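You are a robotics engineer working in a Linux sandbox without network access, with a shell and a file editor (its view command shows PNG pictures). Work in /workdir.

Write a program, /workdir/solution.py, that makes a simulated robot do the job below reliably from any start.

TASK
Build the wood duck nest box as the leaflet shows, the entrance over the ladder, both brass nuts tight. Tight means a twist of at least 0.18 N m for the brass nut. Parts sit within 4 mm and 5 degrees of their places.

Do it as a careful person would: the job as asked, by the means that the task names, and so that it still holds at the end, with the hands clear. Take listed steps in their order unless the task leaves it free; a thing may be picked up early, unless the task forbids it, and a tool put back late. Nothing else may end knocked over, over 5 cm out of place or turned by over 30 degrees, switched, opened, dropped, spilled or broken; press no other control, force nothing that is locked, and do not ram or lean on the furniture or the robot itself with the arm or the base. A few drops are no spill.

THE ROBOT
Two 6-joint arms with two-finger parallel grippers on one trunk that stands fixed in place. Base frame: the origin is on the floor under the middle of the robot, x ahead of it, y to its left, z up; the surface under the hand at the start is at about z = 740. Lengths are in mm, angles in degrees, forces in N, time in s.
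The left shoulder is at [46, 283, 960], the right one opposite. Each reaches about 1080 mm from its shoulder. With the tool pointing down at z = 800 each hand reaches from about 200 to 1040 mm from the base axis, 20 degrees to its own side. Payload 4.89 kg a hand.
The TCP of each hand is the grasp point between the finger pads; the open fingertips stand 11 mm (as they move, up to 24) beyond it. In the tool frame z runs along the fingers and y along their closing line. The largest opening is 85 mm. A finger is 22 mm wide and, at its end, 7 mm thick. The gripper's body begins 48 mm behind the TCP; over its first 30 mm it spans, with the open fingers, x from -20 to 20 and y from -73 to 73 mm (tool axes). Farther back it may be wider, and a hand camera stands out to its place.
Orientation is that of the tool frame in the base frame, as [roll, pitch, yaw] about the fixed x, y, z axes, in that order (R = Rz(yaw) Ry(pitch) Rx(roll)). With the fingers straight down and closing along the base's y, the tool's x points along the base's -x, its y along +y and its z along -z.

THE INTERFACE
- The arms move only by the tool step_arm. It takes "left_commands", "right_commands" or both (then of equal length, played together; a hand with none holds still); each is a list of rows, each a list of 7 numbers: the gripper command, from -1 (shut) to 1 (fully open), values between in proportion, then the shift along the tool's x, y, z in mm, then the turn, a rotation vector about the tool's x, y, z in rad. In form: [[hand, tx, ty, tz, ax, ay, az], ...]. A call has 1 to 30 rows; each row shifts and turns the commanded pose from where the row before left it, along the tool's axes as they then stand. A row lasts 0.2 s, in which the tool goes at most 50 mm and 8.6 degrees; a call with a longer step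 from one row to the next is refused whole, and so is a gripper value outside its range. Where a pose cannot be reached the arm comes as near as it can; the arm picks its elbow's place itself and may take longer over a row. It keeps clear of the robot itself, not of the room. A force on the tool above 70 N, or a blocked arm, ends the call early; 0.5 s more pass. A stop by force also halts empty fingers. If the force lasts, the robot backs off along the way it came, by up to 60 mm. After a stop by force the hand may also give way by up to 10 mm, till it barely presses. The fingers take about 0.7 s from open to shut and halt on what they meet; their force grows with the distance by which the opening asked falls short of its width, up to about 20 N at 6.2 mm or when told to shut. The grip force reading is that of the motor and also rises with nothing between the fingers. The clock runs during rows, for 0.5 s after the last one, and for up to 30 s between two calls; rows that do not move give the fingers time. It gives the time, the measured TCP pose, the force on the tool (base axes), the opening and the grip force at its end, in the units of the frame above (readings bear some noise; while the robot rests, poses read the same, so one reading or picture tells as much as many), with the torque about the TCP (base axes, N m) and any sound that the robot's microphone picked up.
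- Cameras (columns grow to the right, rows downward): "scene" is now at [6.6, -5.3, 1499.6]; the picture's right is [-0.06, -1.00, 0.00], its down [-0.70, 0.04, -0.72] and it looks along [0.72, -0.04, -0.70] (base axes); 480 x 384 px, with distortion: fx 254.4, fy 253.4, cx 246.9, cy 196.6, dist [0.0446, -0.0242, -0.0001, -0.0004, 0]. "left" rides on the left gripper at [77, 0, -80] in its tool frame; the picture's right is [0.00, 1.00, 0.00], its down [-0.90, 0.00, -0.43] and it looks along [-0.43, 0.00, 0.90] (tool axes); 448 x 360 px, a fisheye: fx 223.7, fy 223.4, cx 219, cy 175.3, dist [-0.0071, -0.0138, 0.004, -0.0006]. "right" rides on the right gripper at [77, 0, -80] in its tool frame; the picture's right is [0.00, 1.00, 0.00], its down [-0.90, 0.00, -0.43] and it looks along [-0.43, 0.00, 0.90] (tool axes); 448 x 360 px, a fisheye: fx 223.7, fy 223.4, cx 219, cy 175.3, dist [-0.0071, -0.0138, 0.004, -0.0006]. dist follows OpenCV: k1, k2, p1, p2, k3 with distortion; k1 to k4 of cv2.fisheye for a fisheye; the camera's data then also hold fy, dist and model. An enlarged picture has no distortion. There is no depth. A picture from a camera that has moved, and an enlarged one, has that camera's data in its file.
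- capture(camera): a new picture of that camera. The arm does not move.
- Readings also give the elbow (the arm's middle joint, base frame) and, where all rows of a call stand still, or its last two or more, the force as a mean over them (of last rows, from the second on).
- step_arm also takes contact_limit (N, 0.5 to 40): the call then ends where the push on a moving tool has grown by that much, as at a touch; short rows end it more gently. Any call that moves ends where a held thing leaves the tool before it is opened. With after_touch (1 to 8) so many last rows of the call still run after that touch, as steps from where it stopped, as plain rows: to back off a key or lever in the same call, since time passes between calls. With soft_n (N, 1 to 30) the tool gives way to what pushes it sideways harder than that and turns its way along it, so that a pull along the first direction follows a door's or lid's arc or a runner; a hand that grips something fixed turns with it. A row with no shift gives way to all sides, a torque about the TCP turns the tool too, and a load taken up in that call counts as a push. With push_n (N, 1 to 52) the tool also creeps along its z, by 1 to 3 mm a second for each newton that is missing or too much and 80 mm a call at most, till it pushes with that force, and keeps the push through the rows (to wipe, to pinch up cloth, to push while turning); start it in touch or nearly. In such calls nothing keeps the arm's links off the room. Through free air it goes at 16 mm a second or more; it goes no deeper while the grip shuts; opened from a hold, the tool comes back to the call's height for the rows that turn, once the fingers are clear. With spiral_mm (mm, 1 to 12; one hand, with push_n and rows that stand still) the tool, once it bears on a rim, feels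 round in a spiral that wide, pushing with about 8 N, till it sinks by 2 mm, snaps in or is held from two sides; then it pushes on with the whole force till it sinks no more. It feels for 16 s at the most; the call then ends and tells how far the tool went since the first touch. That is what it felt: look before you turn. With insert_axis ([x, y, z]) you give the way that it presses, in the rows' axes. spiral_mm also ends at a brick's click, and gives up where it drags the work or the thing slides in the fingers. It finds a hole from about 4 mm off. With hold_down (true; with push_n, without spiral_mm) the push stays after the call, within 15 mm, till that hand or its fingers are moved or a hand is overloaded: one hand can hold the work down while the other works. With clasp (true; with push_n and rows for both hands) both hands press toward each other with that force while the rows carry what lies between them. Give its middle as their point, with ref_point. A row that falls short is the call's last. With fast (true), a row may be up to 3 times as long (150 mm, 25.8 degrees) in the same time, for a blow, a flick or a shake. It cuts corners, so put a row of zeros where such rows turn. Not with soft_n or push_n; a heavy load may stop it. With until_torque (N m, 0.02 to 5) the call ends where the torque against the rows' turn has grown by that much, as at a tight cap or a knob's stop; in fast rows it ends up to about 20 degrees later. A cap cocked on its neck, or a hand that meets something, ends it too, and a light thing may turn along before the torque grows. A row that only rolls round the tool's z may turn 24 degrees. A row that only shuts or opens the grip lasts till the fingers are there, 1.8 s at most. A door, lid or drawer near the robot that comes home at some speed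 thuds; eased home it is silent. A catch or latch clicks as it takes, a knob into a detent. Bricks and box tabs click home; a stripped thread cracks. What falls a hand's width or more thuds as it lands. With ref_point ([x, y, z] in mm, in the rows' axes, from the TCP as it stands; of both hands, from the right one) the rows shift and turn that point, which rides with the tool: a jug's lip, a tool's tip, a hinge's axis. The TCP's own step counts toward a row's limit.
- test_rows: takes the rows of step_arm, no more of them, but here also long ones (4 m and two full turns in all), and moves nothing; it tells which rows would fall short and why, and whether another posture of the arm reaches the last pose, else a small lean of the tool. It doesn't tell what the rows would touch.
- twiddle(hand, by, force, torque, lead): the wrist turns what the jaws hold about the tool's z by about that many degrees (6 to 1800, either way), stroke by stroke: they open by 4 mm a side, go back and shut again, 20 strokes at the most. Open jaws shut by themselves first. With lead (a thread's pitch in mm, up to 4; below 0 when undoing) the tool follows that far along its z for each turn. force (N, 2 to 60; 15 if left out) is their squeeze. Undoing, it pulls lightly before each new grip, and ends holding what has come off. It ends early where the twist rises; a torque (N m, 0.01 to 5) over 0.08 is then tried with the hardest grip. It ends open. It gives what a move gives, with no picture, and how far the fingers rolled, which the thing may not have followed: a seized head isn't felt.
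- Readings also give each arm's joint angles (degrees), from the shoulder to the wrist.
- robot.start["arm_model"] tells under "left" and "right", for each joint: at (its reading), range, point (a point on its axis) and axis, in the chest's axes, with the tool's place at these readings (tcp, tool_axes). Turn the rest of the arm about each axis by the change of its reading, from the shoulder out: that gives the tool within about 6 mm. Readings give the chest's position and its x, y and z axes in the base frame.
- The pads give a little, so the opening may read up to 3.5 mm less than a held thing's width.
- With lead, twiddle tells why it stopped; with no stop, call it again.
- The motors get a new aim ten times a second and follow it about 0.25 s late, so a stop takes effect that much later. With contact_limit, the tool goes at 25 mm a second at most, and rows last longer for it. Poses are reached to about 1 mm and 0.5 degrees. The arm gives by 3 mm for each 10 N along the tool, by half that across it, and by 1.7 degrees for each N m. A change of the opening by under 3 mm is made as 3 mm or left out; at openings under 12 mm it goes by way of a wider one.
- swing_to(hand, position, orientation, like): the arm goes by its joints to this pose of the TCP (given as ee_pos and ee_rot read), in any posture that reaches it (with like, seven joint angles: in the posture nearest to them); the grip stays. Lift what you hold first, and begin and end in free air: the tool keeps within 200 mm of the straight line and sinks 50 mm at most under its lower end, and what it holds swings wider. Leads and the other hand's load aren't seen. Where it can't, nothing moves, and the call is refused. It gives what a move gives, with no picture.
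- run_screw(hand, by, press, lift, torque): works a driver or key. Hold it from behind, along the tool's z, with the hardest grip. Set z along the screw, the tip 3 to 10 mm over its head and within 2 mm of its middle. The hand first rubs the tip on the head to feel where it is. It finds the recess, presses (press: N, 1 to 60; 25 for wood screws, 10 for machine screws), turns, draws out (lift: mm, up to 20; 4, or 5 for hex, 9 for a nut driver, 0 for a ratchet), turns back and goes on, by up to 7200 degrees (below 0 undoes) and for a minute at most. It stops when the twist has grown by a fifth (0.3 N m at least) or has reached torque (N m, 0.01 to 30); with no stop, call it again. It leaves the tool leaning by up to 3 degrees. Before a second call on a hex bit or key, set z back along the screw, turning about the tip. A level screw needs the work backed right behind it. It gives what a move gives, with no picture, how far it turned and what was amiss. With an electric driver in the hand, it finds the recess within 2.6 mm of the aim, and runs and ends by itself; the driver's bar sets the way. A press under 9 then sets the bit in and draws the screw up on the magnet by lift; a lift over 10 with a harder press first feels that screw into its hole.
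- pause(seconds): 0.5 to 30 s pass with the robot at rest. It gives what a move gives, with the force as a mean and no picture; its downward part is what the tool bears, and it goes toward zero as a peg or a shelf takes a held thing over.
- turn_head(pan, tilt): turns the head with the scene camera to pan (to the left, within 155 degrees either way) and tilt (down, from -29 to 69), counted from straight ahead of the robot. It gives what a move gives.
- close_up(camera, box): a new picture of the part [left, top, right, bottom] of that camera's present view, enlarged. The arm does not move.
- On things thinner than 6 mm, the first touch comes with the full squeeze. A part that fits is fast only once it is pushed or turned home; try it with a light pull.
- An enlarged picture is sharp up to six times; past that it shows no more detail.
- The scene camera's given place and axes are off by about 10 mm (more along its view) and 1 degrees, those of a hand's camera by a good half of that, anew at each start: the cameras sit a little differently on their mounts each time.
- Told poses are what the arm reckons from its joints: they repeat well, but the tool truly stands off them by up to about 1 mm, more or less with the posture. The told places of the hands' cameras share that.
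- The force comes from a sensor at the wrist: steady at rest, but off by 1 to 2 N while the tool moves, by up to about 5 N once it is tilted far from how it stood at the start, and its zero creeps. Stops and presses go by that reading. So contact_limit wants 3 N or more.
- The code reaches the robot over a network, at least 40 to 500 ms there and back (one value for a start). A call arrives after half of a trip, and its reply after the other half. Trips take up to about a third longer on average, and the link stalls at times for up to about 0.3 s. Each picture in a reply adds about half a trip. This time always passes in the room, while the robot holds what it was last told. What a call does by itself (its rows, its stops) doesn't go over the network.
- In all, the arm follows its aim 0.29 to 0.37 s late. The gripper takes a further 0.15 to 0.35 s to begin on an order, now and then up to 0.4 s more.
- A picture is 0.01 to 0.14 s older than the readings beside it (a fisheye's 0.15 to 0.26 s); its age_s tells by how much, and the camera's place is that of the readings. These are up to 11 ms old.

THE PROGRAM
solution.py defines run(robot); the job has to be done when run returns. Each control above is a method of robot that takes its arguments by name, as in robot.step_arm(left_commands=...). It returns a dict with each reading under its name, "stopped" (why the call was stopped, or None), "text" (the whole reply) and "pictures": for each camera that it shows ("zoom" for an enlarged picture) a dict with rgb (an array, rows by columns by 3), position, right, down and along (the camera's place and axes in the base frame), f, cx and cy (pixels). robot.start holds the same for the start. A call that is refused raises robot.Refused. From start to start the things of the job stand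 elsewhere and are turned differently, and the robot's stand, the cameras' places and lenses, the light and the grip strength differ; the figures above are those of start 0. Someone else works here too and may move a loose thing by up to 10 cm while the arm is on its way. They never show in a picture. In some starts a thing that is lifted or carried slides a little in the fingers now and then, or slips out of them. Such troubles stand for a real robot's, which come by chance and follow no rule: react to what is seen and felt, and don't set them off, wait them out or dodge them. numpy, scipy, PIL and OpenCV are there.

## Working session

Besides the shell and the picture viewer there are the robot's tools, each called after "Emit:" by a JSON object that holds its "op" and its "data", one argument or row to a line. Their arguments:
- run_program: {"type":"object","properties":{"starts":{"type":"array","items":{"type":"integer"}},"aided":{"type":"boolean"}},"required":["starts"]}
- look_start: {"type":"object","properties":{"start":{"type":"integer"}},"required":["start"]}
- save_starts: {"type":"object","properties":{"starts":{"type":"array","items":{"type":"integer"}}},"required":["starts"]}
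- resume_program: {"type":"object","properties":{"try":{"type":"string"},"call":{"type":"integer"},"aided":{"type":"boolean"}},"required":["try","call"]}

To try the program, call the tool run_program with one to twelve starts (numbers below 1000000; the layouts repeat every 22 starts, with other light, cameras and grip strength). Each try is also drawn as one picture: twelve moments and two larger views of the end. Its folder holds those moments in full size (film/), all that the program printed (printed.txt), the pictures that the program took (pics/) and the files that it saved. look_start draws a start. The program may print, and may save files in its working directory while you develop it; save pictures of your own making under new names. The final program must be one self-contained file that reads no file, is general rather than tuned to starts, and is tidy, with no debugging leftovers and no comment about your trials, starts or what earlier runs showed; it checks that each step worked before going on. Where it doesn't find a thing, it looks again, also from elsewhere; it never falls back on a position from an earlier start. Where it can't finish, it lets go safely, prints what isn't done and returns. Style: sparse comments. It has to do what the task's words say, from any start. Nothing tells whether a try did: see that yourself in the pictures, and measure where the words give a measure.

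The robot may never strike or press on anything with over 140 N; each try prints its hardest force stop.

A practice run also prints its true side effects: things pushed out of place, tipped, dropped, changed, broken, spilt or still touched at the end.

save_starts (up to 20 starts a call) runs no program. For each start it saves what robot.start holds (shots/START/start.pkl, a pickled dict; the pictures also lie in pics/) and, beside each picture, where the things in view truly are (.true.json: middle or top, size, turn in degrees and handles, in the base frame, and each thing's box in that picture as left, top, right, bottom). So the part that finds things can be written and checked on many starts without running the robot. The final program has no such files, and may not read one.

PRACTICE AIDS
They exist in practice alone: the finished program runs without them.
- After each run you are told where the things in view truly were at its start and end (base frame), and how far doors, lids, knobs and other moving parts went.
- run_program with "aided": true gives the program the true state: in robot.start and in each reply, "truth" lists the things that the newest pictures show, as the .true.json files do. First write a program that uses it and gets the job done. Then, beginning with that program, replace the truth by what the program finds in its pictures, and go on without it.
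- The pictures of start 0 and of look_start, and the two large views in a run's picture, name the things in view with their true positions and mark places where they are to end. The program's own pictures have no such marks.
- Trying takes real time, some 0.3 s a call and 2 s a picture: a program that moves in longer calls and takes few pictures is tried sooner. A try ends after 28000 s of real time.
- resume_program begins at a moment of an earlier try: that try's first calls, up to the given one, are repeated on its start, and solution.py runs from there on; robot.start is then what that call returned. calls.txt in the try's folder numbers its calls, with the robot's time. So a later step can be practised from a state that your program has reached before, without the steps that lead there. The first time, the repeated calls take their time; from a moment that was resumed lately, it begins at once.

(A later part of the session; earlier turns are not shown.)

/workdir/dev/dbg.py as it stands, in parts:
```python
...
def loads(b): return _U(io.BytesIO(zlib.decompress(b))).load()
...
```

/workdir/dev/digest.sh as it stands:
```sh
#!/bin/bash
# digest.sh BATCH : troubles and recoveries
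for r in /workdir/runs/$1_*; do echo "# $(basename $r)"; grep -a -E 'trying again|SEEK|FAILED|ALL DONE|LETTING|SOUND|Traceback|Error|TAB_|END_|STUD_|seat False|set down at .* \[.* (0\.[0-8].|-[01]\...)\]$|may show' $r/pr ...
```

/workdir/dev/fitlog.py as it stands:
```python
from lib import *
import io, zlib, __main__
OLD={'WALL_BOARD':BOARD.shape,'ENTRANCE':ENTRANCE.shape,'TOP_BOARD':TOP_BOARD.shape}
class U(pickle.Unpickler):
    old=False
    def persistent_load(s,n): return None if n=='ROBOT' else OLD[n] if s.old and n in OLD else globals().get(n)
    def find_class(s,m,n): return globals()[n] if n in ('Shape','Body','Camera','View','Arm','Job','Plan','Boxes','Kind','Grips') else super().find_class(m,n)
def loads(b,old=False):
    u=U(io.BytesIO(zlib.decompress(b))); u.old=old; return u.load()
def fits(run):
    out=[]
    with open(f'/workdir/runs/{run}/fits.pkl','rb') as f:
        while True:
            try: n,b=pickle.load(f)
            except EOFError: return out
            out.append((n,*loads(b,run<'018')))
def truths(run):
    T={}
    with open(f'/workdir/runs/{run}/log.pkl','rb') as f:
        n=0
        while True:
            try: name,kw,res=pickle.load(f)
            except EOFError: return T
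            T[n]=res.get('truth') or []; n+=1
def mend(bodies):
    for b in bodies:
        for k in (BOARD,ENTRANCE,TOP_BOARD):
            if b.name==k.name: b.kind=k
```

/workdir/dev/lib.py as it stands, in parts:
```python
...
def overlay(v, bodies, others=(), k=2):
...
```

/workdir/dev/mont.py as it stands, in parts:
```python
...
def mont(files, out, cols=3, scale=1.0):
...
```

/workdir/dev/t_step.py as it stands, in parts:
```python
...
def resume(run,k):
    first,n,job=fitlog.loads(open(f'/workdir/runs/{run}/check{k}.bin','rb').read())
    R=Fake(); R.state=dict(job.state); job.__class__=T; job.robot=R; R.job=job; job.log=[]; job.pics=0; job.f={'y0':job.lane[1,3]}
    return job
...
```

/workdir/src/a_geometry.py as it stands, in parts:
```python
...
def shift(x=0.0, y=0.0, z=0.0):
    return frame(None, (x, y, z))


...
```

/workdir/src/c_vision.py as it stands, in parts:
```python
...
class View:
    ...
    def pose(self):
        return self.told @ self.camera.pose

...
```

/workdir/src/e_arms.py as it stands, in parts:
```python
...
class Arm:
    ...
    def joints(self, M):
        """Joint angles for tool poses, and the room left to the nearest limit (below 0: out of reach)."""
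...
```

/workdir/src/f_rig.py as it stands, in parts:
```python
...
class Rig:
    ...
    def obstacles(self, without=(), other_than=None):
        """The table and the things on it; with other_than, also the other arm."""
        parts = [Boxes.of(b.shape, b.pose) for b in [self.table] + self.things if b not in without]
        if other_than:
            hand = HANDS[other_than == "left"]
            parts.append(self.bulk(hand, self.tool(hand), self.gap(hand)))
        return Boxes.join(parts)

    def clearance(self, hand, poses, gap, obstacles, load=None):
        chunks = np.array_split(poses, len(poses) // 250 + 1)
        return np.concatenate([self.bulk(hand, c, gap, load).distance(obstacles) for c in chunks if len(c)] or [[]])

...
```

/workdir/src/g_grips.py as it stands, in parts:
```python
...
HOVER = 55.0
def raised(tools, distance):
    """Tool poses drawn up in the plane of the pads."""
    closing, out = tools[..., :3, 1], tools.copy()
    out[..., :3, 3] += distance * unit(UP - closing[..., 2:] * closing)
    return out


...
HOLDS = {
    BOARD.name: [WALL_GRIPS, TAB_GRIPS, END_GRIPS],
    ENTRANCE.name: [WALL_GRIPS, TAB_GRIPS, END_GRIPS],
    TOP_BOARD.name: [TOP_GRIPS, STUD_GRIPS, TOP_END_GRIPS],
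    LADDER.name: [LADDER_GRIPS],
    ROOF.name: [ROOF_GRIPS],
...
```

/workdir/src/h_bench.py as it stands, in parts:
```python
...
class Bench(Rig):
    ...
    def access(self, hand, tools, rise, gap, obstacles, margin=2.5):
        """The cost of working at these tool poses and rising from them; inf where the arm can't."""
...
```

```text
 375   took nut UPRIGHT_GRIPS right at [658.1 -585.2 740.0] -180 [0.00 -0.00 1.00] grip [0.0 0.0 25.9] [0.00 0.00 -1.00] off [-0.1 0.0 0.2 -0.2 0.1 -0.1] gap 27.6
 378    fit nut [-0.7 -0.1 -0.0 -0.0 -1.0 -0.0] 0.90/52
 378    fit floor [-0.3 -0.1 -0.0 0.0 -0.0 0.1] 0.70/438
 380    step_arm right {'contact_limit': 6} [682.4 -98.4 1206.1] F [0.1 0.2 0.6] gap 27.6 -> CONTACT | 
 381    step_arm right {'push_n': 8, 'spiral_mm': 4} [683.5 -95.2 1198.3] F [0.4 -0.7 6.8] gap 26.9 -> stopped in row 4 (right hand): it sank and bears again, or is held from two sides; the commanded pose is now the measured one | clock: 900.1 left_ee_pos: [480.5, 619.3, 1129.2] left_ee_rot: [180.0, -0.1, -179.9] left_wrist_force: [-0.3, 0.0, -0.1] left_mean force: [-0.24, -0.23, -0.1] left_wrist_torque: [0.02, -0.09, 0.02] left_finger_gap: 38.4 left_grasp_force: 0.0 left_joint angles: 
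 381   seat True [2.8 0.6 -0.0 -0.3 0.3 -0.2] box [681.2 -0.3 740.0] 0.6
 383 == 23 the left nut  t=903 real=51033
 386    fit nut [0.4 -1.0 0.0 -0.0 -0.0 0.0] 0.99/140
 389   took nut UPRIGHT_GRIPS left at [632.4 551.1 740.0] -180 [0.00 0.00 1.00] grip [0.0 0.0 25.9] [0.00 0.00 -1.00] off [-0.1 0.0 0.0 -0.3 -0.3 -0.4] gap 26.9
 391    fit nut [1.1 -0.2 0.1 0.0 -0.6 0.0] 0.91/54
 391    fit floor [-1.0 1.4 -0.0 -0.0 0.0 -0.0] 0.67/433
 393    step_arm left {'contact_limit': 6} [679.7 99.4 1207.0] F [-0.5 0.0 0.6] gap 26.9 -> CONTACT | 
 394    step_arm left {'push_n': 8, 'spiral_mm': 4} [680.7 98.7 1199.8] F [-0.5 -0.3 6.4] gap 26.9 -> stopped in row 4 (left hand): it sank and bears again, or is held from two sides; the commanded pose is now the measured one | clock: 933.0 left_ee_pos: [680.7, 98.7, 1199.8] left_ee_rot: [179.9, -0.6, -164.1] left_wrist_force: [-0.6, -0.6, 0.6] left_mean force: [-0.49, -0.32, 6.37] left_wrist_torque: [0.02, -0.18, 0.0] left_finger_gap: 26.9 left_grasp_force: 38.8 left_joint angles: [
 394   seat True [-0.3 -0.8 -0.0 0.1 0.4 -0.1] box [681.2 -0.3 740.0] 0.6
 396 ALL DONE

start 66: the program ran to its end; ended at 947 s after 404 calls; force stops 0; side effects: none; picture: runs/019_start66/film.png
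truly, at the start (base frame, mm): nest box floor middle [805.0, -7.0, 777.0], turned -90.0 degrees; wall board middle [740.0, 247.0, 804.0], turned 0.0 degrees; wall board middle [740.0, -247.0, 804.0], turned 0.0 degrees; wall board middle [740.0, 291.0, 804.0], turned 0.0 degrees; wall board middle [740.0, -291.0, 804.0], turned 0.0 degrees; wall board middle [740.0, 335.0, 804.0], turned 0.0 degrees; wall board middle [740.0, -335.0, 804.0], turned 0.0 degrees; wall board middle [740.0, 379.0, 804.0], turned 0.0 degrees; wall board middle [740.0, -379.0, 804.0], turned 0.0 degrees; entrance board middle [740.0, 203.0, 804.0], turned 0.0 degrees; wall board middle [740.0, -203.0, 804.0], turned 0.0 degrees; wall board middle [740.0, 423.0, 804.0], turned 0.0 degrees; wall board middle [740.0, -423.0, 804.0], turned 0.0 degrees; top board middle [740.0, 467.0, 795.0], turned 0.0 degrees; top board middle [740.0, -467.0, 795.0], turned 0.0 degrees; duckling ladder middle [619.0, 17.0, 749.0], turned -5.0 degrees
truly, at the end (base frame, mm): nest box floor middle [683.0, -5.0, 777.0], turned -180.0 degrees; wall board middle [682.0, 93.0, 814.0], turned 0.0 degrees; wall board middle [780.0, -3.0, 869.0], turned 90.0 degrees; wall board middle [585.0, -4.0, 869.0], turned 90.0 degrees; wall board middle [684.0, -101.0, 924.0], turned 0.0 degrees; wall board middle [682.0, 94.0, 924.0], turned 0.0 degrees; wall board middle [781.0, -3.0, 979.0], turned 91.0 degrees; wall board middle [585.0, -4.0, 979.0], turned -89.0 degrees; wall board middle [683.0, -101.0, 1034.0], turned 0.0 degrees; entrance board middle [682.0, 94.0, 1034.0], turned 0.0 degrees; wall board middle [682.0, -102.0, 814.0], turned 0.0 degrees; wall board middle [585.0, -4.0, 1089.0], turned -89.0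 degrees; wall board middle [780.0, -2.0, 1089.0], turned 90.0 degrees; top board middle [683.0, 95.0, 1135.0], turned 1.0 degrees; top board middle [683.0, -101.0, 1135.0], turned 1.0 degrees; duckling ladder middle [682.0, 70.0, 859.0], turned 1.0 degrees
-0.2 0.2] 0.91/210
 354   installed roof half [0.3 -1.4 0.0 0.0 0.0 0.3]
 354 == 20 a roof half  t=834 real=51025
 357    fit roof half [0.2 0.2 -0.0 0.0 -0.0 -0.1] 0.96/235
 360   took roof half ROOF_GRIPS left at [955.6 391.5 740.0] 92 [0.00 -0.00 1.00] grip [2.2 0.0 40.0] [-0.12 0.00 -0.99] off [-0.1 0.0 -0.2 0.2 -0.2 0.0] gap 20.0
 362    fit roof half [-0.0 0.4 -0.4 0.0 -0.1 0.1] 0.96/237
 362    fit floor [1.1 0.2 0.0 0.0 0.0 -0.4] 0.97/72
 364    step_arm left {'contact_limit': 6} [615.9 -1.0 1184.0] F [0.0 -0.4 0.9] gap 20.0 -> CONTACT | 
 364   seat True [0.6 -0.0 -0.0 0.1 -0.1 -0.1] box [681.9 -2.9 740.0] 0.7
 367    fit roof half [0.1 -0.2 0.4 -0.2 -0.1 0.0] 0.95/255
 367   installed roof half [0.8 0.7 0.0 0.0 0.0 -0.3]
 367 == 21 the batten  t=863 real=51069
 370    fit batten [0.0 0.2 0.0 -0.0 0.0 -0.1] 1.00/163
 373   took batten BATTEN_GRIPS right at [951.7 -573.4 740.0] 168 [-0.00 0.00 1.00] grip [13.9 -0.0 26.1] [-0.24 0.00 -0.97] off [-0.3 0.0 -0.2 -0.0 -0.1 -0.0] gap 44.0
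 375    fit batten [0.4 -0.1 -0.3 0.1 -0.1 0.1] 1.00/155
 375    fit floor [0.4 -0.5 -0.0 0.0 0.0 0.2] 0.71/278
 377    step_arm right {'contact_limit': 6} [683.6 -17.0 1182.3] F [-0.6 -0.3 0.7] gap 44.0 -> CONTACT | 
 377   seat True [0.4 0.3 0.0 0.2 -0.0 -0.0] box [681.9 -2.9 740.0] 0.7
 380    fit batten [0.3 0.0 0.2 -0.0 0.0 0.1] 0.98/169
 380   installed batten [0.5 -0.9 0.0 0.0 0.0 0.2]
 380 == 22 the right nut  t=893 real=51111
 382    fit nut [0.0 0.1 0.0 0.0 0.0 0.0] 0.99/141
 385   took nut UPRIGHT_GRIPS right at [657.3 -585.9 740.0] -90 [-0.00 -0.00 1.00] grip [0.0 0.0 25.9] [0.00 0.00 -1.00] off [0.2 0.0 0.4 -0.1 -0.0 0.3] gap 26.8
 387    fit nut [-1.4 0.0 0.7 0.0 0.2 -0.0] 0.94/51
 387    fit floor [-0.1 -0.3 -0.0 0.0 -0.0 0.2] 0.80/444
 389    step_arm right {'contact_limit': 6} [683.9 -100.5 1199.2] F [-0.9 0.1 0.3] gap 26.4 -> CONTACT | 
 389   seat True [-0.1 0.6 0.0 0.2 0.1 -0.1] box [681.9 -2.9 740.0] 0.7
 391 == 23 the left nut  t=916 real=51151
 394    fit nut [0.3 0.2 0.0 0.0 -0.0 -0.0] 0.98/141
 397   took nut UPRIGHT_GRIPS left at [657.5 551.3 740.0] 90 [-0.00 0.00 1.00] grip [0.0 0.0 25.9] [0.00 0.00 -1.00] off [-0.5 -0.0 -0.0 -0.1 -0.4 0.1] gap 27.6
 399    fit nut [-0.2 0.4 1.1 -0.1 -0.3 0.0] 0.93/58
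 399    fit floor [-0.8 -0.1 -0.0 0.0 -0.0 0.0] 0.85/436
 401    step_arm left {'contact_limit': 6} [683.0 94.7 1199.7] F [0.6 0.6 0.8] gap 27.6 -> CONTACT | 
 401   seat True [1.1 -0.2 -0.0 0.0 -0.4 0.2] box [681.9 -2.9 740.0] 0.7
 403 ALL DONE

start 67: the program ran to its end; ended at 1027 s after 446 calls; force stops 0; side effects: nest board60 on the floor; picture: runs/019_start67/film.png
truly, at the start (base frame, mm): nest box floor middle [902.0, 45.0, 777.0], turned -88.0 degrees; wall board middle [740.0, 247.0, 804.0], turned 0.0 degrees; wall board middle [740.0, -247.0, 804.0], turned 0.0 degrees; wall board middle [740.0, 291.0, 804.0], turned 0.0 degrees; wall board middle [740.0, -291.0, 804.0], turned 0.0 degrees; wall board middle [740.0, 335.0, 804.0], turned 0.0 degrees; wall board middle [740.0, -335.0, 804.0], turned 0.0 degrees; wall board middle [740.0, 379.0, 804.0], turned 0.0 degrees; wall board middle [740.0, -379.0, 804.0], turned 0.0 degrees; entrance board middle [740.0, 203.0, 804.0], turned 0.0 degrees; wall board middle [740.0, -203.0, 804.0], turned 0.0 degrees; wall board middle [740.0, 423.0, 804.0], turned 0.0 degrees; wall board middle [740.0, -423.0, 804.0], turned 0.0 degrees; top board middle [740.0, 467.0, 795.0], turned 0.0 degrees; top board middle [740.0, -467.0, 795.0], turned 0.0 degrees; duckling ladder middle [670.0, -9.0, 749.0], turned 1.0 degrees
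truly, at the end (base frame, mm): nest box floor middle [683.0, 0.0, 777.0], turned 180.0 degrees; wall board middle [684.0, 98.0, 814.0], turned 0.0 degrees; wall board middle [781.0, 0.0, 869.0], turned 90.0 degrees; wall board middle [585.0, 0.0, 869.0], turned 90.0 degrees; wall board middle [683.0, -97.0, 924.0], turned 180.0 degrees; wall board middle [684.0, 98.0, 924.0], turned 0.0 degrees; wall board middle [781.0, 0.0, 979.0], turned 90.0 degrees; wall board middle [586.0, 1.0, 979.0], turned 90.0 degrees; wall board middle [683.0, -97.0, 1034.0], turned 179.0 degrees; entrance board middle [684.0, 98.0, 1034.0], turned 0.0 degrees; wall board middle [683.0, -98.0, 814.0], turned 0.0 degrees; wall board middle [586.0, 1.0, 1089.0], turned -91.0 degrees; wall board middle [781.0, 0.0, 1089.0], turned 90.0 degrees; top board middle [530.0, 189.0, 7.0], turned 71.0 degrees; top board middle [740.0, -467.0, 795.0], turned 0.0 degrees; duckling ladder middle [684.0, 76.0, 859.0], turned 0.0 degrees
 [0.1 2.1 1.2] gap 14.8 -> CONTACT | 
 356   seat True [0.2 -0.2 0.0 0.0 0.1 0.1] box [682.8 -0.1 740.0] -0.3
 359    fit wall board [0.1 -0.0 0.1 0.1 -0.2 0.0] 0.94/135
 359   installed wall board [0.5 0.3 0.0 0.0 0.0 0.0]
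 359 == 16 a side wall 3  t=773 real=50905
 362    fit wall board [0.3 0.2 0.0 -0.0 0.0 -0.0] 0.94/171
 365   took wall board WALL_GRIPS left at [739.8 422.4 749.0] 0 [0.00 0.00 1.00] grip [-11.0 0.0 105.5] [0.00 0.00 -1.00] off [0.7 -0.0 0.1 -0.2 -0.2 -0.1] gap 14.8
 367    fit wall board [0.4 0.2 -0.6 -0.2 -0.8 -0.2] 0.87/168
 367    fit floor [0.1 0.3 -0.0 -0.0 -0.0 0.2] 0.75/818
 369    step_arm left {'contact_limit': 6} [585.5 11.9 1140.3] F [0.9 -0.4 -0.2] gap 14.8 -> CONTACT | 
 369   seat True [-0.1 0.3 0.0 0.1 -0.1 -0.4] box [682.8 -0.1 740.0] -0.3
 372    fit wall board [0.6 -0.3 0.1 0.0 0.1 -0.1] 0.94/146
 372   installed wall board [0.0 -1.0 0.0 0.0 0.0 -0.4]
 372 == 17 the left top board  t=802 real=50950
 374    fit top board [0.8 0.0 0.0 0.0 0.0 -0.1] 0.93/165
 377   took top board TOP_GRIPS left at [740.3 466.2 749.0] -0 [0.00 0.00 1.00] grip [-8.3 0.0 60.6] [0.12 0.00 -0.99] off [-0.2 0.0 0.6 0.1 -0.0 -0.2] gap 15.2
 378   LETTING GO (test) of top board row 16 of 19 [684.6 220.9 1158.7] -0
 379    SOUND ['heard: thud, thud']
test drop: trying again
 387   SEEK top board False spot [685 221 789] middle [739.5 466.1 787.2] 0 x [1.00 0.00 -0.00] z [0.00 0.00 1.00]
 393   SEEK top board False spot [685 221 789] middle [739.5 466.1 787.2] 0 x [1.00 0.00 -0.00] z [0.00 0.00 1.00]
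 399   SEEK top board False spot [718 169 760] middle [739.5 466.1 787.2] 0 x [1.00 0.00 -0.00] z [0.00 0.00 1.00]
 405   SEEK top board False spot [718 505 760] middle [739.5 466.1 787.2] 0 x [1.00 0.00 -0.00] z [0.00 0.00 1.00]
 412   SEEK top board False spot [998 169 760] middle [739.5 466.1 787.2] 0 x [1.00 0.00 -0.00] z [0.00 0.00 1.00]
 419   SEEK top board False spot [718 -167 760] middle [739.5 466.1 787.2] 0 x [1.00 0.00 -0.00] z [0.00 0.00 1.00]
 426   SEEK top board False spot [998 505 771] middle [739.5 466.1 787.2] 0 x [1.00 0.00 -0.00] z [0.00 0.00 1.00]
 433   SEEK top board False spot [998 -167 760] middle [739.5 466.1 787.2] 0 x [1.00 0.00 -0.00] z [0.00 0.00 1.00]
 439   SEEK top board False spot [718 -503 760] middle [739.5 466.1 787.2] 0 x [1.00 0.00 -0.00] z [0.00 0.00 1.00]
 445   SEEK top board False spot [998 -503 760] middle [739.5 466.1 787.2] 0 x [1.00 0.00 -0.00] z [0.00 0.00 1.00]
 445 FAILED the top board was not found

start 68: the program ran to its end; ended at 928 s after 387 calls; force stops 0; side effects: none; picture: runs/019_start68/film.png
truly, at the start (base frame, mm): nest box floor middle [836.0, 93.0, 777.0], turned -87.0 degrees; wall board middle [740.0, 347.0, 804.0], turned 0.0 degrees; wall board middle [740.0, -147.0, 804.0], turned 0.0 degrees; wall board middle [740.0, 391.0, 804.0], turned 0.0 degrees; wall board middle [740.0, -191.0, 804.0], turned 0.0 degrees; wall board middle [740.0, 435.0, 804.0], turned 0.0 degrees; wall board middle [740.0, -235.0, 804.0], turned 0.0 degrees; wall board middle [740.0, 479.0, 804.0], turned 0.0 degrees; wall board middle [740.0, -279.0, 804.0], turned 0.0 degrees; entrance board middle [740.0, 303.0, 804.0], turned 0.0 degrees; wall board middle [740.0, -103.0, 804.0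], turned 0.0 degrees; wall board middle [740.0, 523.0, 804.0], turned 0.0 degrees; wall board middle [740.0, -323.0, 804.0], turned 0.0 degrees; top board middle [740.0, 567.0, 795.0], turned 0.0 degrees; top board middle [740.0, -367.0, 795.0], turned 0.0 degrees; duckling ladder middle [630.0, 126.0, 749.0], turned 6.0 degrees
truly, at the end (base frame, mm): nest box floor middle [683.0, 64.0, 777.0], turned -180.0 degrees; wall board middle [683.0, 162.0, 814.0], turned 0.0 degrees; wall board middle [585.0, 64.0, 869.0], turned 90.0 degrees; wall board middle [781.0, 64.0, 869.0], turned 90.0 degrees; wall board middle [683.0, -33.0, 924.0], turned 0.0 degrees; wall board middle [683.0, 162.0, 924.0], turned 0.0 degrees; wall board middle [586.0, 64.0, 979.0], turned 90.0 degrees; wall board middle [781.0, 65.0, 979.0], turned -90.0 degrees; wall board middle [684.0, -33.0, 1034.0], turned 0.0 degrees; entrance board middle [683.0, 163.0, 1034.0], turned 0.0 degrees; wall board middle [683.0, -33.0, 814.0], turned 0.0 degrees; wall board middle [781.0, 65.0, 1089.0], turned -90.0 degrees; wall board middle [586.0, 65.0, 1089.0], turned 90.0 degrees; top board middle [683.0, 163.0, 1135.0], turned 0.0 degrees; top board middle [684.0, -32.0, 1135.0], turned 0.0 degrees; duckling ladder middle [684.0, 139.0, 859.0], turned 0.0 degrees
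-0.4 0.5 -0.0 0.0 -0.0 -0.2] box [683.4 64.9 740.0] -0.1
 335    fit roof half [0.7 0.0 0.3 -0.0 -0.0 0.1] 0.98/232
 335   installed roof half [-1.2 -0.8 0.0 0.0 0.0 -0.2]
 335 == 21 the batten  t=801 real=50968
 337    fit batten [-1.3 -0.4 0.0 -0.0 -0.0 -0.1] 1.00/160
 340   took batten BATTEN_GRIPS right at [777.7 -443.5 740.0] 168 [0.00 0.00 1.00] grip [-25.8 0.0 26.6] [0.36 -0.00 -0.93] off [0.5 0.0 -0.7 0.4 -0.4 -0.2] gap 44.1
 341   LETTING GO (test) of batten row 8 of 27 [721.4 -384.6 967.6] 154
 342    SOUND ['heard: thud']
test drop: trying again
 350   SEEK batten True spot [721 -385 768] middle [740.1 -380.1 762.5] 108 x [-0.31 0.95 0.08] z [0.07 -0.06 1.00]
 352    fit batten [0.2 -0.1 -0.9 0.0 -0.3 0.0] 0.93/164
 355   took batten BATTEN_GRIPS right at [739.6 -379.5 755.7] 108 [0.07 -0.07 1.00] grip [-45.8 0.0 26.6] [0.36 0.00 -0.93] off [0.2 0.0 -0.2 0.2 -0.1 -0.0] gap 45.1
 357    fit batten [0.5 0.7 -1.5 -0.5 0.0 -0.6] 0.96/215
 357    fit floor [-0.5 0.1 -0.0 0.0 0.0 -0.2] 0.72/348
 359    step_arm right {'contact_limit': 6} [683.7 19.7 1184.2] F [-1.0 -2.5 1.1] gap 45.1 -> CONTACT | 
 360    step_arm right {'push_n': 8} [683.4 19.4 1183.4] F [-0.9 -1.6 4.9] gap 45.1 -> None | 
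 360   seat True [0.0 -0.1 0.0 -0.6 -0.4 -0.2] box [683.4 64.9 740.0] -0.1
 363    fit batten [0.2 -0.1 0.7 0.0 0.2 0.6] 0.99/163
 363   installed batten [-0.2 0.2 0.0 0.0 0.0 0.3]
 363 == 22 the right nut  t=870 real=51074
 365    fit nut [1.1 -1.3 0.0 -0.0 -0.0 0.0] 0.99/140
 368   took nut UPRIGHT_GRIPS right at [625.7 -498.0 740.0] 90 [-0.00 -0.00 1.00] grip [0.0 0.0 25.9] [0.00 0.00 -1.00] off [-0.7 0.0 0.1 0.1 0.2 -0.1] gap 27.9
 370    fit nut [0.5 0.1 -0.7 -0.1 -0.8 -0.0] 0.95/57
 370    fit floor [0.9 0.6 -0.0 0.0 0.0 -0.0] 0.80/332
 372    step_arm right {'contact_limit': 6} [685.3 -32.2 1199.3] F [-1.1 -0.4 1.1] gap 27.5 -> CONTACT | 
 372   seat True [-0.3 0.1 -0.0 -0.2 -0.1 0.2] box [683.4 64.9 740.0] -0.1
 374 == 23 the left nut  t=896 real=51111
 377    fit nut [0.3 0.0 0.0 0.0 -0.0 0.0] 0.99/141
 380   took nut UPRIGHT_GRIPS left at [881.7 644.4 740.0] -180 [0.00 0.00 1.00] grip [0.0 0.0 25.9] [0.00 0.00 -1.00] off [-0.0 0.0 0.2 -0.1 -0.2 0.1] gap 26.9
 382    fit nut [-0.7 0.5 -0.3 -0.1 -1.2 -0.0] 0.92/53
 382    fit floor [0.6 1.2 -0.0 -0.0 0.0 -0.0] 0.78/388
 384    step_arm left {'contact_limit': 6} [683.3 163.1 1199.7] F [0.5 0.3 0.4] gap 26.9 -> CONTACT | 
 384   seat True [-0.3 0.2 0.0 -0.0 -0.1 0.1] box [683.4 64.9 740.0] -0.1
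 386 ALL DONE

start 69: the program ran to its end; ended at 503 s after 182 calls; force stops 0; side effects: nest board00 on the floor; picture: runs/019_start69/film.png
truly, at the start (base frame, mm): nest box floor middle [843.0, 75.0, 777.0], turned -90.0 degrees; wall board middle [740.0, 297.0, 804.0], turned 0.0 degrees; wall board middle [740.0, -197.0, 804.0], turned 0.0 degrees; wall board middle [740.0, 341.0, 804.0], turned 0.0 degrees; wall board middle [740.0, -241.0, 804.0], turned 0.0 degrees; wall board middle [740.0, 385.0, 804.0], turned 0.0 degrees; wall board middle [740.0, -285.0, 804.0], turned 0.0 degrees; wall board middle [740.0, 429.0, 804.0], turned 0.0 degrees; wall board middle [740.0, -329.0, 804.0], turned 0.0 degrees; entrance board middle [740.0, 253.0, 804.0], turned 0.0 degrees; wall board middle [740.0, -153.0, 804.0], turned 0.0 degrees; wall board middle [740.0, 473.0, 804.0], turned 0.0 degrees; wall board middle [740.0, -373.0, 804.0], turned 0.0 degrees; top board middle [740.0, 517.0, 795.0], turned 0.0 degrees; top board middle [740.0, -417.0, 795.0], turned 0.0 degrees; duckling ladder middle [652.0, 63.0, 749.0], turned -6.0 degrees
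truly, at the end (base frame, mm): nest box floor middle [683.0, 31.0, 777.0], turned -179.0 degrees; wall board middle [133.0, 300.0, 55.0], turned 173.0 degrees; wall board middle [740.0, -197.0, 804.0], turned 0.0 degrees; wall board middle [740.0, 341.0, 804.0], turned 0.0 degrees; wall board middle [740.0, -241.0, 804.0], turned 0.0 degrees; wall board middle [740.0, 385.0, 804.0], turned 0.0 degrees; wall board middle [740.0, -285.0, 804.0], turned 0.0 degrees; wall board middle [740.0, 429.0, 804.0], turned 0.0 degrees; wall board middle [740.0, -329.0, 804.0], turned 0.0 degrees; entrance board middle [740.0, 253.0, 804.0], turned 0.0 degrees; wall board middle [740.0, -153.0, 804.0], turned 0.0 degrees; wall board middle [740.0, 473.0, 804.0], turned 0.0 degrees; wall board middle [740.0, -373.0, 804.0], turned 0.0 degrees; top board middle [740.0, 517.0, 795.0], turned 0.0 degrees; top board middle [740.0, -417.0, 795.0], turned 0.0 degrees; duckling ladder middle [682.0, 106.0, 859.0], turned 1.0 degrees
step_arm left {'contact_limit': 6} [767.9 79.1 870.6] F [1.9 0.7 0.1] gap 50.2 -> CONTACT | 
  91   seat True [0.0 -0.5 -1.1 -0.4 -0.1 0.2] box [859.9 80.0 740.0] 90.2
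  94    fit ladder [0.1 -0.5 -0.5 0.0 0.0 -0.2] 0.84/372
  94   installed ladder [-1.5 -1.6 0.0 0.0 0.0 -0.4]
  94 == 2 bringing the floor within reach  t=235 real=50073
  97    fit floor [-0.5 1.6 -0.0 -0.0 -0.0 0.2] 0.79/530
 100   took floor FLOOR_GRIPS right at [858.4 79.4 740.0] 90 [-0.00 -0.00 1.00] grip [-97.5 4.8 67.5] [-0.00 -0.26 -0.97] off [0.5 -0.0 0.4 0.1 -0.2 -0.1] gap 14.8
 105    fit floor [0.1 -0.2 -0.0 -0.0 0.0 -0.0] 0.75/553
 105 == 3 standing the ladder upright  t=263 real=50119
 108    fit ladder [-0.3 -0.9 -0.0 0.0 -0.1 -0.3] 0.81/357 | floor [-0.5 0.4 -0.0 0.0 -0.0 0.2] 0.82/387
 108 == 4 bringing the roof within reach  t=272 real=50132
 108 == 5 front wall 1  t=272 real=50132
 110    fit wall board [0.2 -0.2 0.0 0.0 -0.0 -0.1] 0.93/250
 113   took wall board WALL_GRIPS left at [740.1 297.1 749.0] -0 [0.00 -0.00 1.00] grip [-72.6 0.0 107.8] [0.36 0.00 -0.93] off [-0.5 -0.0 -0.6 -0.2 -0.3 -0.2] gap 14.8
 114   LETTING GO (test) of wall board row 9 of 14 [651.0 256.5 896.9] -0
 115    SOUND ['heard: thud']
 116    SOUND ['heard: thud']
test drop: trying again
 123   SEEK wall board False spot [651 256 851] middle [739.9 297.3 804.0] -0 x [1.00 -0.00 -0.00] z [0.00 -0.00 1.00]
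 130   SEEK wall board False spot [651 256 851] middle [739.9 297.3 804.0] -0 x [1.00 -0.00 -0.00] z [0.00 -0.00 1.00]
 136   SEEK wall board False spot [718 220 760] middle [739.9 297.3 804.0] -0 x [1.00 -0.00 -0.00] z [0.00 -0.00 1.00]
 142   SEEK wall board False spot [718 556 760] middle [739.9 297.3 804.0] -0 x [1.00 -0.00 -0.00] z [0.00 -0.00 1.00]
 148   SEEK wall board False spot [998 220 760] middle [739.9 297.3 804.0] -0 x [1.00 -0.00 -0.00] z [0.00 -0.00 1.00]
 154   SEEK wall board False spot [718 -116 760] middle [739.9 297.3 804.0] -0 x [1.00 -0.00 -0.00] z [0.00 -0.00 1.00]
 160   SEEK wall board False spot [998 556 771] middle [739.9 297.3 804.0] -0 x [1.00 -0.00 -0.00] z [0.00 -0.00 1.00]
 168   SEEK wall board False spot [998 -116 760] middle [739.9 297.3 804.0] -0 x [1.00 -0.00 -0.00] z [0.00 -0.00 1.00]
 175   SEEK wall board False spot [718 -452 760] middle [739.9 297.3 804.0] -0 x [1.00 -0.00 -0.00] z [0.00 -0.00 1.00]
 181   SEEK wall board False spot [998 -452 760] middle [739.9 297.3 804.0] -0 x [1.00 -0.00 -0.00] z [0.00 -0.00 1.00]
 181 FAILED the wall board was not found
```

```bash
cd /workdir; dev/digest.sh 019 60 | grep -v 'test drop' | awk '/SEEK/{n++; if(n>3) next} !/SEEK/{n=0} {print}' | cut -c1-135
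```

```text
# 019_start56
  30   LETTING GO (test) of nut row 3 of 29 [643.1 -24.4 844.3] -0
  39   SEEK nut True middle [642.0 -22.8 746.0] 136 z [-0.00 -0.00 1.00]
  45   SEEK nut True middle [642.2 -22.6 746.0] 77 z [-0.00 -0.00 1.00]
the nut slipped out of the left hand
  70   SEEK nut True middle [604.8 231.1 747.8] -124 z [-0.07 -0.01 -1.00]
  76   SEEK nut True middle [605.0 231.5 749.2] 51 z [0.03 0.00 -1.00]
  82   SEEK nut True middle [605.1 231.0 741.4] 54 z [-0.02 -0.01 1.00]
 100   set down at [720.4 -471.7 754.0] -90 [1.00 -0.00 0.00]
the nut is not where it was
 117   SEEK nut True middle [871.8 -64.2 746.0] -0 z [-0.00 -0.00 1.00]
 123   SEEK nut True middle [871.4 -64.2 746.0] 1 z [-0.00 0.00 1.00]
 223   LETTING GO (test) of wall board row 13 of 23 [777.0 369.0 1101.2] 45
 232   SEEK wall board True middle [777.0 367.8 913.5] 44 z [-0.00 -0.00 1.00]
the wall board slipped out of the left hand
 294   SEEK wall board True middle [767.9 497.4 816.4] -0 z [-0.00 0.41 0.91]
 300   SEEK wall board True middle [767.7 497.4 816.3] 180 z [-0.00 0.41 0.91]
 306   SEEK wall board True middle [767.7 497.3 816.8] 180 z [0.00 0.41 0.91]
 336 FAILED the wall board could not be handled
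# 019_start57
  41   LETTING GO (test) of nut row 4 of 29 [678.8 -97.0 860.0] 4
  50   SEEK nut True middle [597.1 -96.5 746.0] 0 z [0.00 0.00 1.00]
  56   SEEK nut True middle [597.5 -96.5 746.0] 145 z [-0.00 0.00 1.00]
 173   LETTING GO (test) of wall board row 5 of 13 [738.9 -240.5 859.9] -0
 182   SEEK wall board True middle [761.3 -255.0 815.2] 180 z [0.00 -0.27 0.96]
 187   took wall board TAB_GRIPS right at [761.7 -240.0 762.2] 180 [-0.00 -0.28 0.96] off [-0.1 0.0 -0.2 0.2 0.0 -0.2] gap 19.1
 376   LETTING GO (test) of nut row 5 of 20 [690.1 568.6 843.9] 172
 385   SEEK nut True middle [728.5 565.1 749.6] -147 z [0.16 -0.05 -0.99]
 391   SEEK nut True middle [728.0 565.8 750.1] 15 z [0.06 0.01 -1.00]
 397   SEEK nut True middle [728.4 565.5 748.5] 15 z [0.06 -0.00 -1.00]
 438   set down at [885.1 46.1 754.0] 180 [-0.00 -1.00 0.00]
 464 ALL DONE
# 019_start58
  28   SEEK floor True middle [993.7 -4.7 789.9] -11 z [-0.00 -0.00 1.00]
  35   LETTING GO (test) of nut row 7 of 22 [760.3 217.2 922.9] -15
  44   SEEK nut False middle [811.0 105.2 746.0] 0 z [-0.00 0.00 1.00]
  50   SEEK nut True middle [801.9 399.3 774.5] 91 z [-1.00 -0.04 0.03]
  56   SEEK nut False middle [801.9 399.3 774.5] 91 z [-1.00 -0.04 0.03]
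the nut was not found: it may show once the racks are empty
 172   LETTING GO (test) of wall board row 12 of 14 [690.6 165.2 875.3] 0
 181   SEEK wall board True middle [671.1 178.3 793.7] -180 z [0.00 0.35 0.94]
 186   took wall board END_GRIPS left at [671.1 158.9 742.2] -180 [-0.00 0.35 0.94] off [-0.3 0.0 -0.7 0.2 -0.2 0.2] gap 14.8
the wall board slipped out of the right hand
 208   SEEK wall board True middle [844.0 31.6 795.0] -93 z [-0.00 0.00 1.00]
the wall board slipped out of the right hand
 296   SEEK wall board True middle [736.1 -333.8 804.3] -180 z [0.00 -0.00 1.00]
 366   LETTING GO (test) of wall board row 7 of 23 [750.1 415.5 891.1] -3
 375   SEEK wall board True middle [716.4 448.4 812.8] -3 z [0.00 0.52 0.85]
 394   LETTING GO (test) of top board row 3 of 19 [740.5 467.9 806.0] -0
 403   SEEK top board True middle [742.1 467.0 787.4] 180 z [0.00 -0.00 1.00]
 484   SEEK nut False middle [810.1 -312.4 802.1] 145 z [-0.97 -0.02 0.26]
 521   SEEK nut True middle [765.3 230.1 762.3] -176 z [0.00 1.00 -0.05]
 624 FAILED the nut could not be handled
# 019_start59
  30   LETTING GO (test) of nut row 4 of 31 [723.2 147.5 861.3] -3
  39   SEEK nut True middle [722.5 146.7 746.0] -0 z [-0.00 0.00 1.00]
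  45   SEEK nut True middle [722.5 147.2 746.0] -114 z [-0.00 0.00 1.00]
the nut is not where it was
  53   SEEK nut True middle [670.3 125.5 746.0] -0 z [-0.00 -0.00 1.00]
  59   SEEK nut True middle [670.3 125.2 746.0] -72 z [-0.00 0.00 1.00]
 155   LETTING GO (test) of wall board row 8 of 22 [705.4 297.5 911.2] 11
 164   SEEK wall board True middle [780.2 238.6 817.7] 180 z [-0.00 -0.57 0.82]
 169   took wall board TAB_GRIPS left at [780.7 271.6 773.3] -180 [-0.00 -0.58 0.82] off [-0.3 -0.0 0.2 0.4 -0.2 0.4] gap 19.1
 224   LETTING GO (test) of wall board row 6 of 20 [739.9 -336.3 874.7] -0
 233   SEEK wall board True middle [692.3 -258.3 776.8] 0 z [0.00 -1.00 0.01]
 238   took wall board TAB_GRIPS right at [692.2 -204.1 776.3] 0 [0.00 -1.00 0.01] off [0.0 -0.0 -0.5 -0.1 0.0 -0.4] gap 19.1
the entrance board is not where it was
 281   SEEK entrance board True middle [739.3 199.4 804.7] 180 z [0.00 -0.10 1.00]
 412   LETTING GO (test) of nut row 3 of 21 [882.5 546.5 794.3] 90
 421   SEEK nut True middle [881.5 546.9 746.0] 150 z [-0.00 -0.00 1.00]
 427   SEEK nut True middle [881.3 546.7 746.0] 89 z [-0.00 0.00 1.00]
 438 ALL DONE
# 019_start60
  40   LETTING GO (test) of nut row 6 of 21 [733.4 297.9 892.7] -0
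  49   SEEK nut True middle [734.1 298.6 746.0] -0 z [-0.00 -0.00 1.00]
  55   SEEK nut True middle [734.2 298.6 746.0] 1 z [-0.00 -0.00 1.00]
no grip is within reach
  61   SEEK nut True middle [734.1 298.4 746.0] 0 z [-0.00 -0.00 1.00]
  67   SEEK nut True middle [734.1 298.9 746.0] -0 z [-0.00 -0.00 1.00]
no grip is within reach
  73   SEEK nut True middle [734.2 298.4 746.0] 0 z [-0.00 -0.00 1.00]
  79   SEEK nut True middle [734.0 298.9 746.0] -1 z [-0.00 -0.00 1.00]
no grip is within reach
  85   SEEK nut True middle [734.1 298.5 746.0] -1 z [-0.00 -0.00 1.00]
  91   SEEK nut True middle [733.9 298.9 746.0] -2 z [-0.00 -0.00 1.00]
no grip is within reach
  97   SEEK nut True middle [734.2 298.4 746.0] -1 z [-0.00 -0.00 1.00]
 103   SEEK nut True middle [734.1 298.8 746.0] -0 z [-0.00 -0.00 1.00]
no grip is within reach
 109   SEEK nut True middle [734.1 298.5 746.0] 0 z [-0.00 -0.00 1.00]
 115   SEEK nut True middle [734.1 298.7 746.0] 2 z [-0.00 -0.00 1.00]
no grip is within reach
 121   SEEK nut True middle [734.2 298.6 746.0] 2 z [-0.00 0.00 1.00]
 127   SEEK nut True middle [734.0 298.7 746.0] 2 z [-0.00 -0.00 1.00]
no grip is within reach
 133   SEEK nut True middle [734.3 298.4 746.0] 2 z [-0.00 0.00 1.00]
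 139   SEEK nut True middle [734.0 299.0 746.0] 3 z [-0.00 -0.00 1.00]
 294   LETTING GO (test) of wall board row 8 of 23 [709.9 -244.4 923.3] 9
 303   SEEK wall board True middle [716.9 -268.6 795.9] 180 z [-0.01 -0.86 0.51]
 308   took wall board TAB_GRIPS right at [717.6 -221.6 768.3] 180 [-0.01 -0.86 0.52] off [-0.2 0.0 -0.3 0.1 -0.2 0.1] gap 19.2
 375   LETTING GO (test) of roof half row 4 of 27 [957.9 485.9 816.8] 96
 385   SEEK roof half True middle [957.2 485.6 753.0] 95 z [-0.00 0.00 1.00]
 404   LETTING GO (test) of roof half row 5 of 30 [983.7 -199.2 859.0] 71
 413   SEEK roof half True middle [984.3 -200.3 753.0] -109 z [-0.00 0.00 1.00]
 432   LETTING GO (test) of batten row 13 of 23 [699.8 -215.4 1138.5] -143
 441   SEEK batten True middle [700.7 -144.5 773.7] 62 z [0.17 0.01 0.98]
 478 ALL DONE
# 019_start61
  41   LETTING GO (test) of nut row 6 of 23 [771.1 -131.1 924.8] 7
  50   SEEK nut False middle [782.4 -83.1 746.0] 0 z [-0.00 0.00 1.00]
the nut was not found: it may show once the racks are empty
 240   LETTING GO (test) of wall board row 7 of 20 [750.8 416.1 889.9] -4
 249   SEEK wall board True middle [736.5 447.8 815.1] 180 z [0.00 0.36 0.93]
 255   SEEK wall board True middle [736.4 447.7 815.1] -0 z [0.00 0.36 0.93]
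 261   SEEK wall board True middle [736.4 447.8 814.8] -0 z [0.00 0.36 0.93]
 291 FAILED the wall board could not be handled
# 019_start62
 150   LETTING GO (test) of wall board row 8 of 13 [731.6 -296.2 915.3] 0
 159   SEEK wall board True middle [648.4 -296.9 811.8] 121 z [-0.86 -0.51 0.00]
 164   took wall board TAB_GRIPS right at [695.0 -267.6 812.4] 121 [-0.86 -0.51 -0.00] off [-0.3 0.0 -1.0 0.0 0.0 -0.0] gap 19.1
 173   set down at [927.7 -58.9 850.0] 120 [0.00 0.00 -1.00]
 281   LETTING GO (test) of top board row 3 of 19 [739.6 -515.9 806.0] 0
 290   SEEK top board True middle [730.5 -517.0 786.9] 0 z [-0.00 0.01 1.00]
 316   LETTING GO (test) of roof half row 6 of 25 [935.7 -391.8 898.1] 82
 325   SEEK roof half True middle [933.7 -390.8 753.0] -96 z [-0.00 0.00 1.00]
 344   LETTING GO (test) of roof half row 6 of 28 [904.8 293.7 892.6] 91
 353   SEEK roof half True middle [905.9 294.0 753.0] 91 z [-0.00 0.00 1.00]
the batten is not where it was
 374   SEEK batten True middle [708.5 -622.5 746.0] 172 z [0.00 -0.00 1.00]
 410 ALL DONE
# 019_start63
  93   LETTING GO (test) of wall board row 4 of 10 [738.7 -202.8 835.4] -0
 102   SEEK wall board True middle [728.0 -208.2 814.5] -180 z [-0.15 -0.12 0.98]
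 107   took wall board TAB_GRIPS right at [735.6 -201.8 760.6] -180 [-0.15 -0.12 0.98] off [0.4 0.0 -0.1 -0.1 -0.2 0.1] gap 19.1
 159   LETTING GO (test) of wall board row 3 of 14 [738.9 334.4 810.7] -0
 168   SEEK wall board True middle [708.3 335.5 812.9] -176 z [-0.15 -0.01 0.99]
 187   LETTING GO (test) of wall board row 4 of 14 [739.2 -291.4 836.0] -0
 196   SEEK wall board True middle [721.1 -291.6 803.7] 1 z [0.00 0.00 1.00]
 314   LETTING GO (test) of roof half row 9 of 26 [866.4 -351.9 1024.7] 92
 323   SEEK roof half True middle [876.8 -348.8 767.4] 85 z [0.19 -0.00 0.98]
the batten is not where it was
 357   SEEK batten True middle [971.5 -590.7 746.0] 8 z [-0.00 -0.00 1.00]
 396 ALL DONE
# 019_start66
  28   SEEK nut True middle [757.2 -165.0 750.2] 139 z [-0.30 0.18 0.94]
  34   SEEK nut True middle [755.9 -164.0 746.0] 133 z [-0.00 0.00 1.00]
the wall board slipped out of the right hand
 111   SEEK wall board True middle [739.0 -205.1 803.9] -0 z [0.00 0.00 1.00]
the wall board is not seen in its place
 181   SEEK wall board True middle [680.6 -105.2 923.6] -0 z [0.00 -0.02 1.00]
the wall board slipped out of the right hand
 193   SEEK wall board True middle [682.1 -104.3 923.7] -0 z [0.00 -0.01 1.00]
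the wall board slipped out of the right hand
 218   SEEK wall board True middle [743.6 -337.1 803.6] 180 z [0.00 0.00 1.00]
 333   LETTING GO (test) of roof half row 5 of 25 [936.8 -263.4 852.2] 77
 342   SEEK roof half True middle [937.1 -262.9 753.0] -103 z [-0.00 0.00 1.00]
 403 ALL DONE
# 019_start67
  77   LETTING GO (test) of wall board row 3 of 14 [740.5 246.3 811.6] 0
  86   SEEK wall board True middle [726.5 246.7 804.9] 0 z [0.00 -0.01 1.00]
 130   LETTING GO (test) of wall board row 4 of 22 [739.5 290.2 835.6] 0
 139   SEEK wall board True middle [732.7 290.3 805.0] 0 z [0.00 -0.00 1.00]
 170   LETTING GO (test) of wall board row 5 of 14 [739.1 -292.2 860.0] -0
 179   SEEK wall board True middle [628.1 -237.8 763.7] 19 z [0.30 -0.95 0.09]
 184   took wall board TAB_GRIPS right at [611.5 -184.9 759.2] 19 [0.30 -0.95 0.09] off [0.2 0.0 0.6 0.0 -0.3 0.3] gap 19.2
 193   set down at [982.7 -92.5 747.5] -90 [-1.00 0.00 0.00]
 198   took wall board TAB_GRIPS right at [982.4 -92.1 747.8] -90 [-1.00 -0.00 0.00] off [-0.4 0.0 0.3 -0.3 -0.0 0.1] gap 19.2
 238   LETTING GO (test) of wall board row 8 of 21 [718.9 335.1 914.9] -10
 247   SEEK wall board True middle [732.6 268.2 776.6] 179 z [0.01 1.00 0.00]
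 252   took wall board TAB_GRIPS left at [733.5 213.6 776.8] 179 [0.01 1.00 -0.00] off [0.0 0.0 -0.8 0.1 0.4 0.1] gap 19.2
the wall board is not where it was
 267   SEEK wall board True middle [847.9 547.8 795.0] -1 z [0.00 0.00 1.00]
 298   LETTING GO (test) of wall board row 6 of 17 [740.2 -380.4 873.4] -0
 307   SEEK wall board True middle [620.9 -311.9 761.7] 7 z [0.11 -0.99 0.04]
 312   took wall board TAB_GRIPS right at [615.1 -256.8 760.0] 7 [0.12 -0.99 0.04] off [0.7 -0.0 -0.1 -0.4 0.1 -0.4] gap 19.2
 321   set down at [982.7 -92.5 747.5] -90 [-1.00 0.00 0.00]
 326   took wall board TAB_GRIPS right at [980.7 -91.7 747.7] -90 [-1.00 -0.00 0.00] off [-0.1 0.0 0.5 -0.1 -0.0 -0.1] gap 19.2
 378   LETTING GO (test) of top board row 16 of 19 [684.6 220.9 1158.7] -0
 387   SEEK top board False middle [739.5 466.1 787.2] 0 z [0.00 0.00 1.00]
 445 FAILED the top board was not found
# 019_start68
  30   LETTING GO (test) of nut row 4 of 30 [669.4 -58.7 914.9] 0
  39   SEEK nut True middle [637.9 -70.6 746.0] -114 z [-0.00 0.00 1.00]
  45   SEEK nut True middle [638.4 -70.2 746.0] -61 z [-0.00 -0.00 1.00]
 150   LETTING GO (test) of wall board row 4 of 15 [739.3 434.9 835.6] -0
 159   SEEK wall board True middle [733.6 435.3 803.9] -0 z [0.00 0.00 1.00]
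 241   LETTING GO (test) of wall board row 4 of 22 [738.6 -323.0 836.0] -0
 250   SEEK wall board True middle [735.6 -322.5 804.1] -0 z [0.00 -0.00 1.00]
 341   LETTING GO (test) of batten row 8 of 27 [721.4 -384.6 967.6] 154
 350   SEEK batten True middle [740.1 -380.1 762.5] 108 z [0.07 -0.06 1.00]
 386 ALL DONE
# 019_start69
  43   LETTING GO (test) of nut row 5 of 32 [621.4 214.5 925.7] -3
  52   SEEK nut True middle [692.1 206.6 746.0] 0 z [-0.00 -0.00 1.00]
  59   SEEK nut True middle [691.9 206.8 746.0] -0 z [-0.00 -0.00 1.00]
 114   LETTING GO (test) of wall board row 9 of 14 [651.0 256.5 896.9] -0
 123   SEEK wall board False middle [739.9 297.3 804.0] -0 z [0.00 -0.00 1.00]
 181 FAILED the wall board was not found
```

```bash
cd /workdir/dev; cat > x.py <<'E'
import sys; sys.argv=['x']
from t_step import *
def at_seek(run,k,n):
    job=resume(run,k)
    views,body,others,area,spot=fitlog.loads(open(f'/workdir/runs/{run}/seek{n}.bin','rb').read())
    b=min([t for t in job.things if t.name==body.name and all(np.abs(t.pose-o.pose).max()>1e-6 for o in others if o.name==body.name)],key=lambda t:0)
    b.pose=body.pose
    return job,b,views
if __name__=='__main__':
  ims=[]
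  for run,k,n in (('019_start56',12,300),('019_start61',12,255)):
    job,b,views=at_seek(run,k,n)
    ims+=[overlay(v,[b],job.things,0.6) for v in views]
    ob=job.obstacles([b,job.table])
    for g,nm in zip(HOLDS[b.name],('wall','tab','end')):
        tools=b.pose@g.poses
        for h in ('left',):
            room=job.arms[h].joints(tools)[1]; ok=(room>5)&(tools[:,2,2]<-.25)
            cl=job.clearance(h,tools,g.opening,ob); acc=job.access(h,tools,HOVER,g.opening,ob)
            print(run,nm,h,len(tools),'reach',ok.sum(),'clear',(ok&(cl>2.5)).sum(),'access',np.isfinite(acc).sum(), 'best cl',np.sort(cl[ok])[-3:].round(1))
            for i in np.argsort(-(cl-99*~ok))[:3]:
                way=np.array([raised(tools[i],z) for z in (0,27,55)]+[tools[i]@shift(z=-55)])
                print('   ',tools[i,:3,3].round(),tools[i,:3,2].round(2),tools[i,:3,1].round(2),job.arms[h].joints(way)[1].round(),job.clearance(h,way,g.opening,ob).round(1))
  mont(ims,'v/a.png',3)
E
python x.py
```

```text
019_start56 wall left 312 reach 277 clear 0 access 0 best cl [-6.5 -6.1 -6.1]
    [841. 519. 865.] [-0.36 -0.38 -0.85] [-0.   -0.91  0.41] [ 10.   3.  -6. -24.] [-6.1  4.9 29.3 25.6]
    [841. 519. 865.] [-0.36 -0.38 -0.85] [ 0.    0.91 -0.41] [ 10.   3.  -6. -24.] [-6.1  4.9 29.3 25.6]
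    [834. 518. 863.] [ 0.   -0.41 -0.91] [ 0.    0.91 -0.41] [48. 48. 48. 48.] [-6.5  2.8 29.5 29.5]
019_start56 tab left 480 reach 130 clear 0 access 0 best cl [-1.  -0.4 -0.4]
    [884. 494. 871.] [ 0.    0.81 -0.59] [ 1. -0.  0.] [16. 16. 16. 16.] [-0.4 15.6 40.  40. ]
    [884. 494. 871.] [ 0.    0.81 -0.59] [-1.  0. -0.] [16. 16. 16. 16.] [-0.4 15.6 40.  22.4]
    [652. 495. 870.] [ 0.    0.81 -0.59] [-1.  0. -0.] [16. 16. 16. 16.] [-1. 15. 40. 12.]
019_start56 end left 112 reach 33 clear 0 access 0 best cl [-10.2 -10.2 -10.2]
    [872. 504. 833.] [-0.21 -0.4  -0.89] [ 0.    0.91 -0.41] [29. 23. 15.  5.] [-10.2  -9.8   1.3   1.8]
    [872. 504. 833.] [-0.21 -0.4  -0.89] [-0.   -0.91  0.41] [22. 22. 15.  5.] [-10.2  -9.8   1.3   1.8]
    [872. 511. 847.] [-0.21 -0.4  -0.89] [-0.   -0.91  0.41] [22. 19. 10. -1.] [-10.2  -4.   12.7  13.9]
019_start61 wall left 312 reach 289 clear 0 access 0 best cl [-9.2 -9.2 -9.2]
    [803. 466. 862.] [-0.   -0.36 -0.93] [-0.    0.93 -0.36] [50. 50. 50. 50.] [-9.2  0.8 28.8 28.8]
    [803. 466. 862.] [-0.   -0.36 -0.93] [ 0.   -0.93  0.36] [17. 18. 18. 18.] [-9.2  0.8 28.8 28.8]
    [792. 466. 862.] [-0.   -0.36 -0.93] [-0.    0.93 -0.36] [50. 50. 50. 50.] [-9.2  0.8 28.8 28.8]
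019_start61 tab left 480 reach 140 clear 0 access 0 best cl [1.  1.2 1.2]
    [621. 442. 869.] [-0.    0.84 -0.55] [-1.  0.  0.] [14. 14. 14. 14.] [  1.2  10.4  26.1 -15.9]
    [621. 442. 869.] [-0.    0.84 -0.55] [ 1. -0. -0.] [14. 14. 14. 14.] [  1.2  10.4  26.1 -15.9]
    [852. 442. 868.] [-0.    0.84 -0.55] [ 1. -0. -0.] [13. 13. 13. 14.] [ 1.  15.8 40.  14.6]
019_start61 end left 112 reach 37 clear 0 access 0 best cl [-12.4 -12.2 -12.2]
    [638. 460. 846.] [-0.   -0.36 -0.93] [-0.    0.93 -0.36] [51. 51. 51. 51.] [-12.2  -5.6  12.   12. ]
    [638. 460. 846.] [-0.   -0.36 -0.93] [ 0.   -0.93  0.36] [22. 23. 24. 24.] [-12.2  -5.6  12.   12. ]
    [836. 460. 846.] [-0.   -0.36 -0.93] [-0.    0.93 -0.36] [50. 50. 50. 50.] [-12.4  -3.9  11.7  11.7]
```

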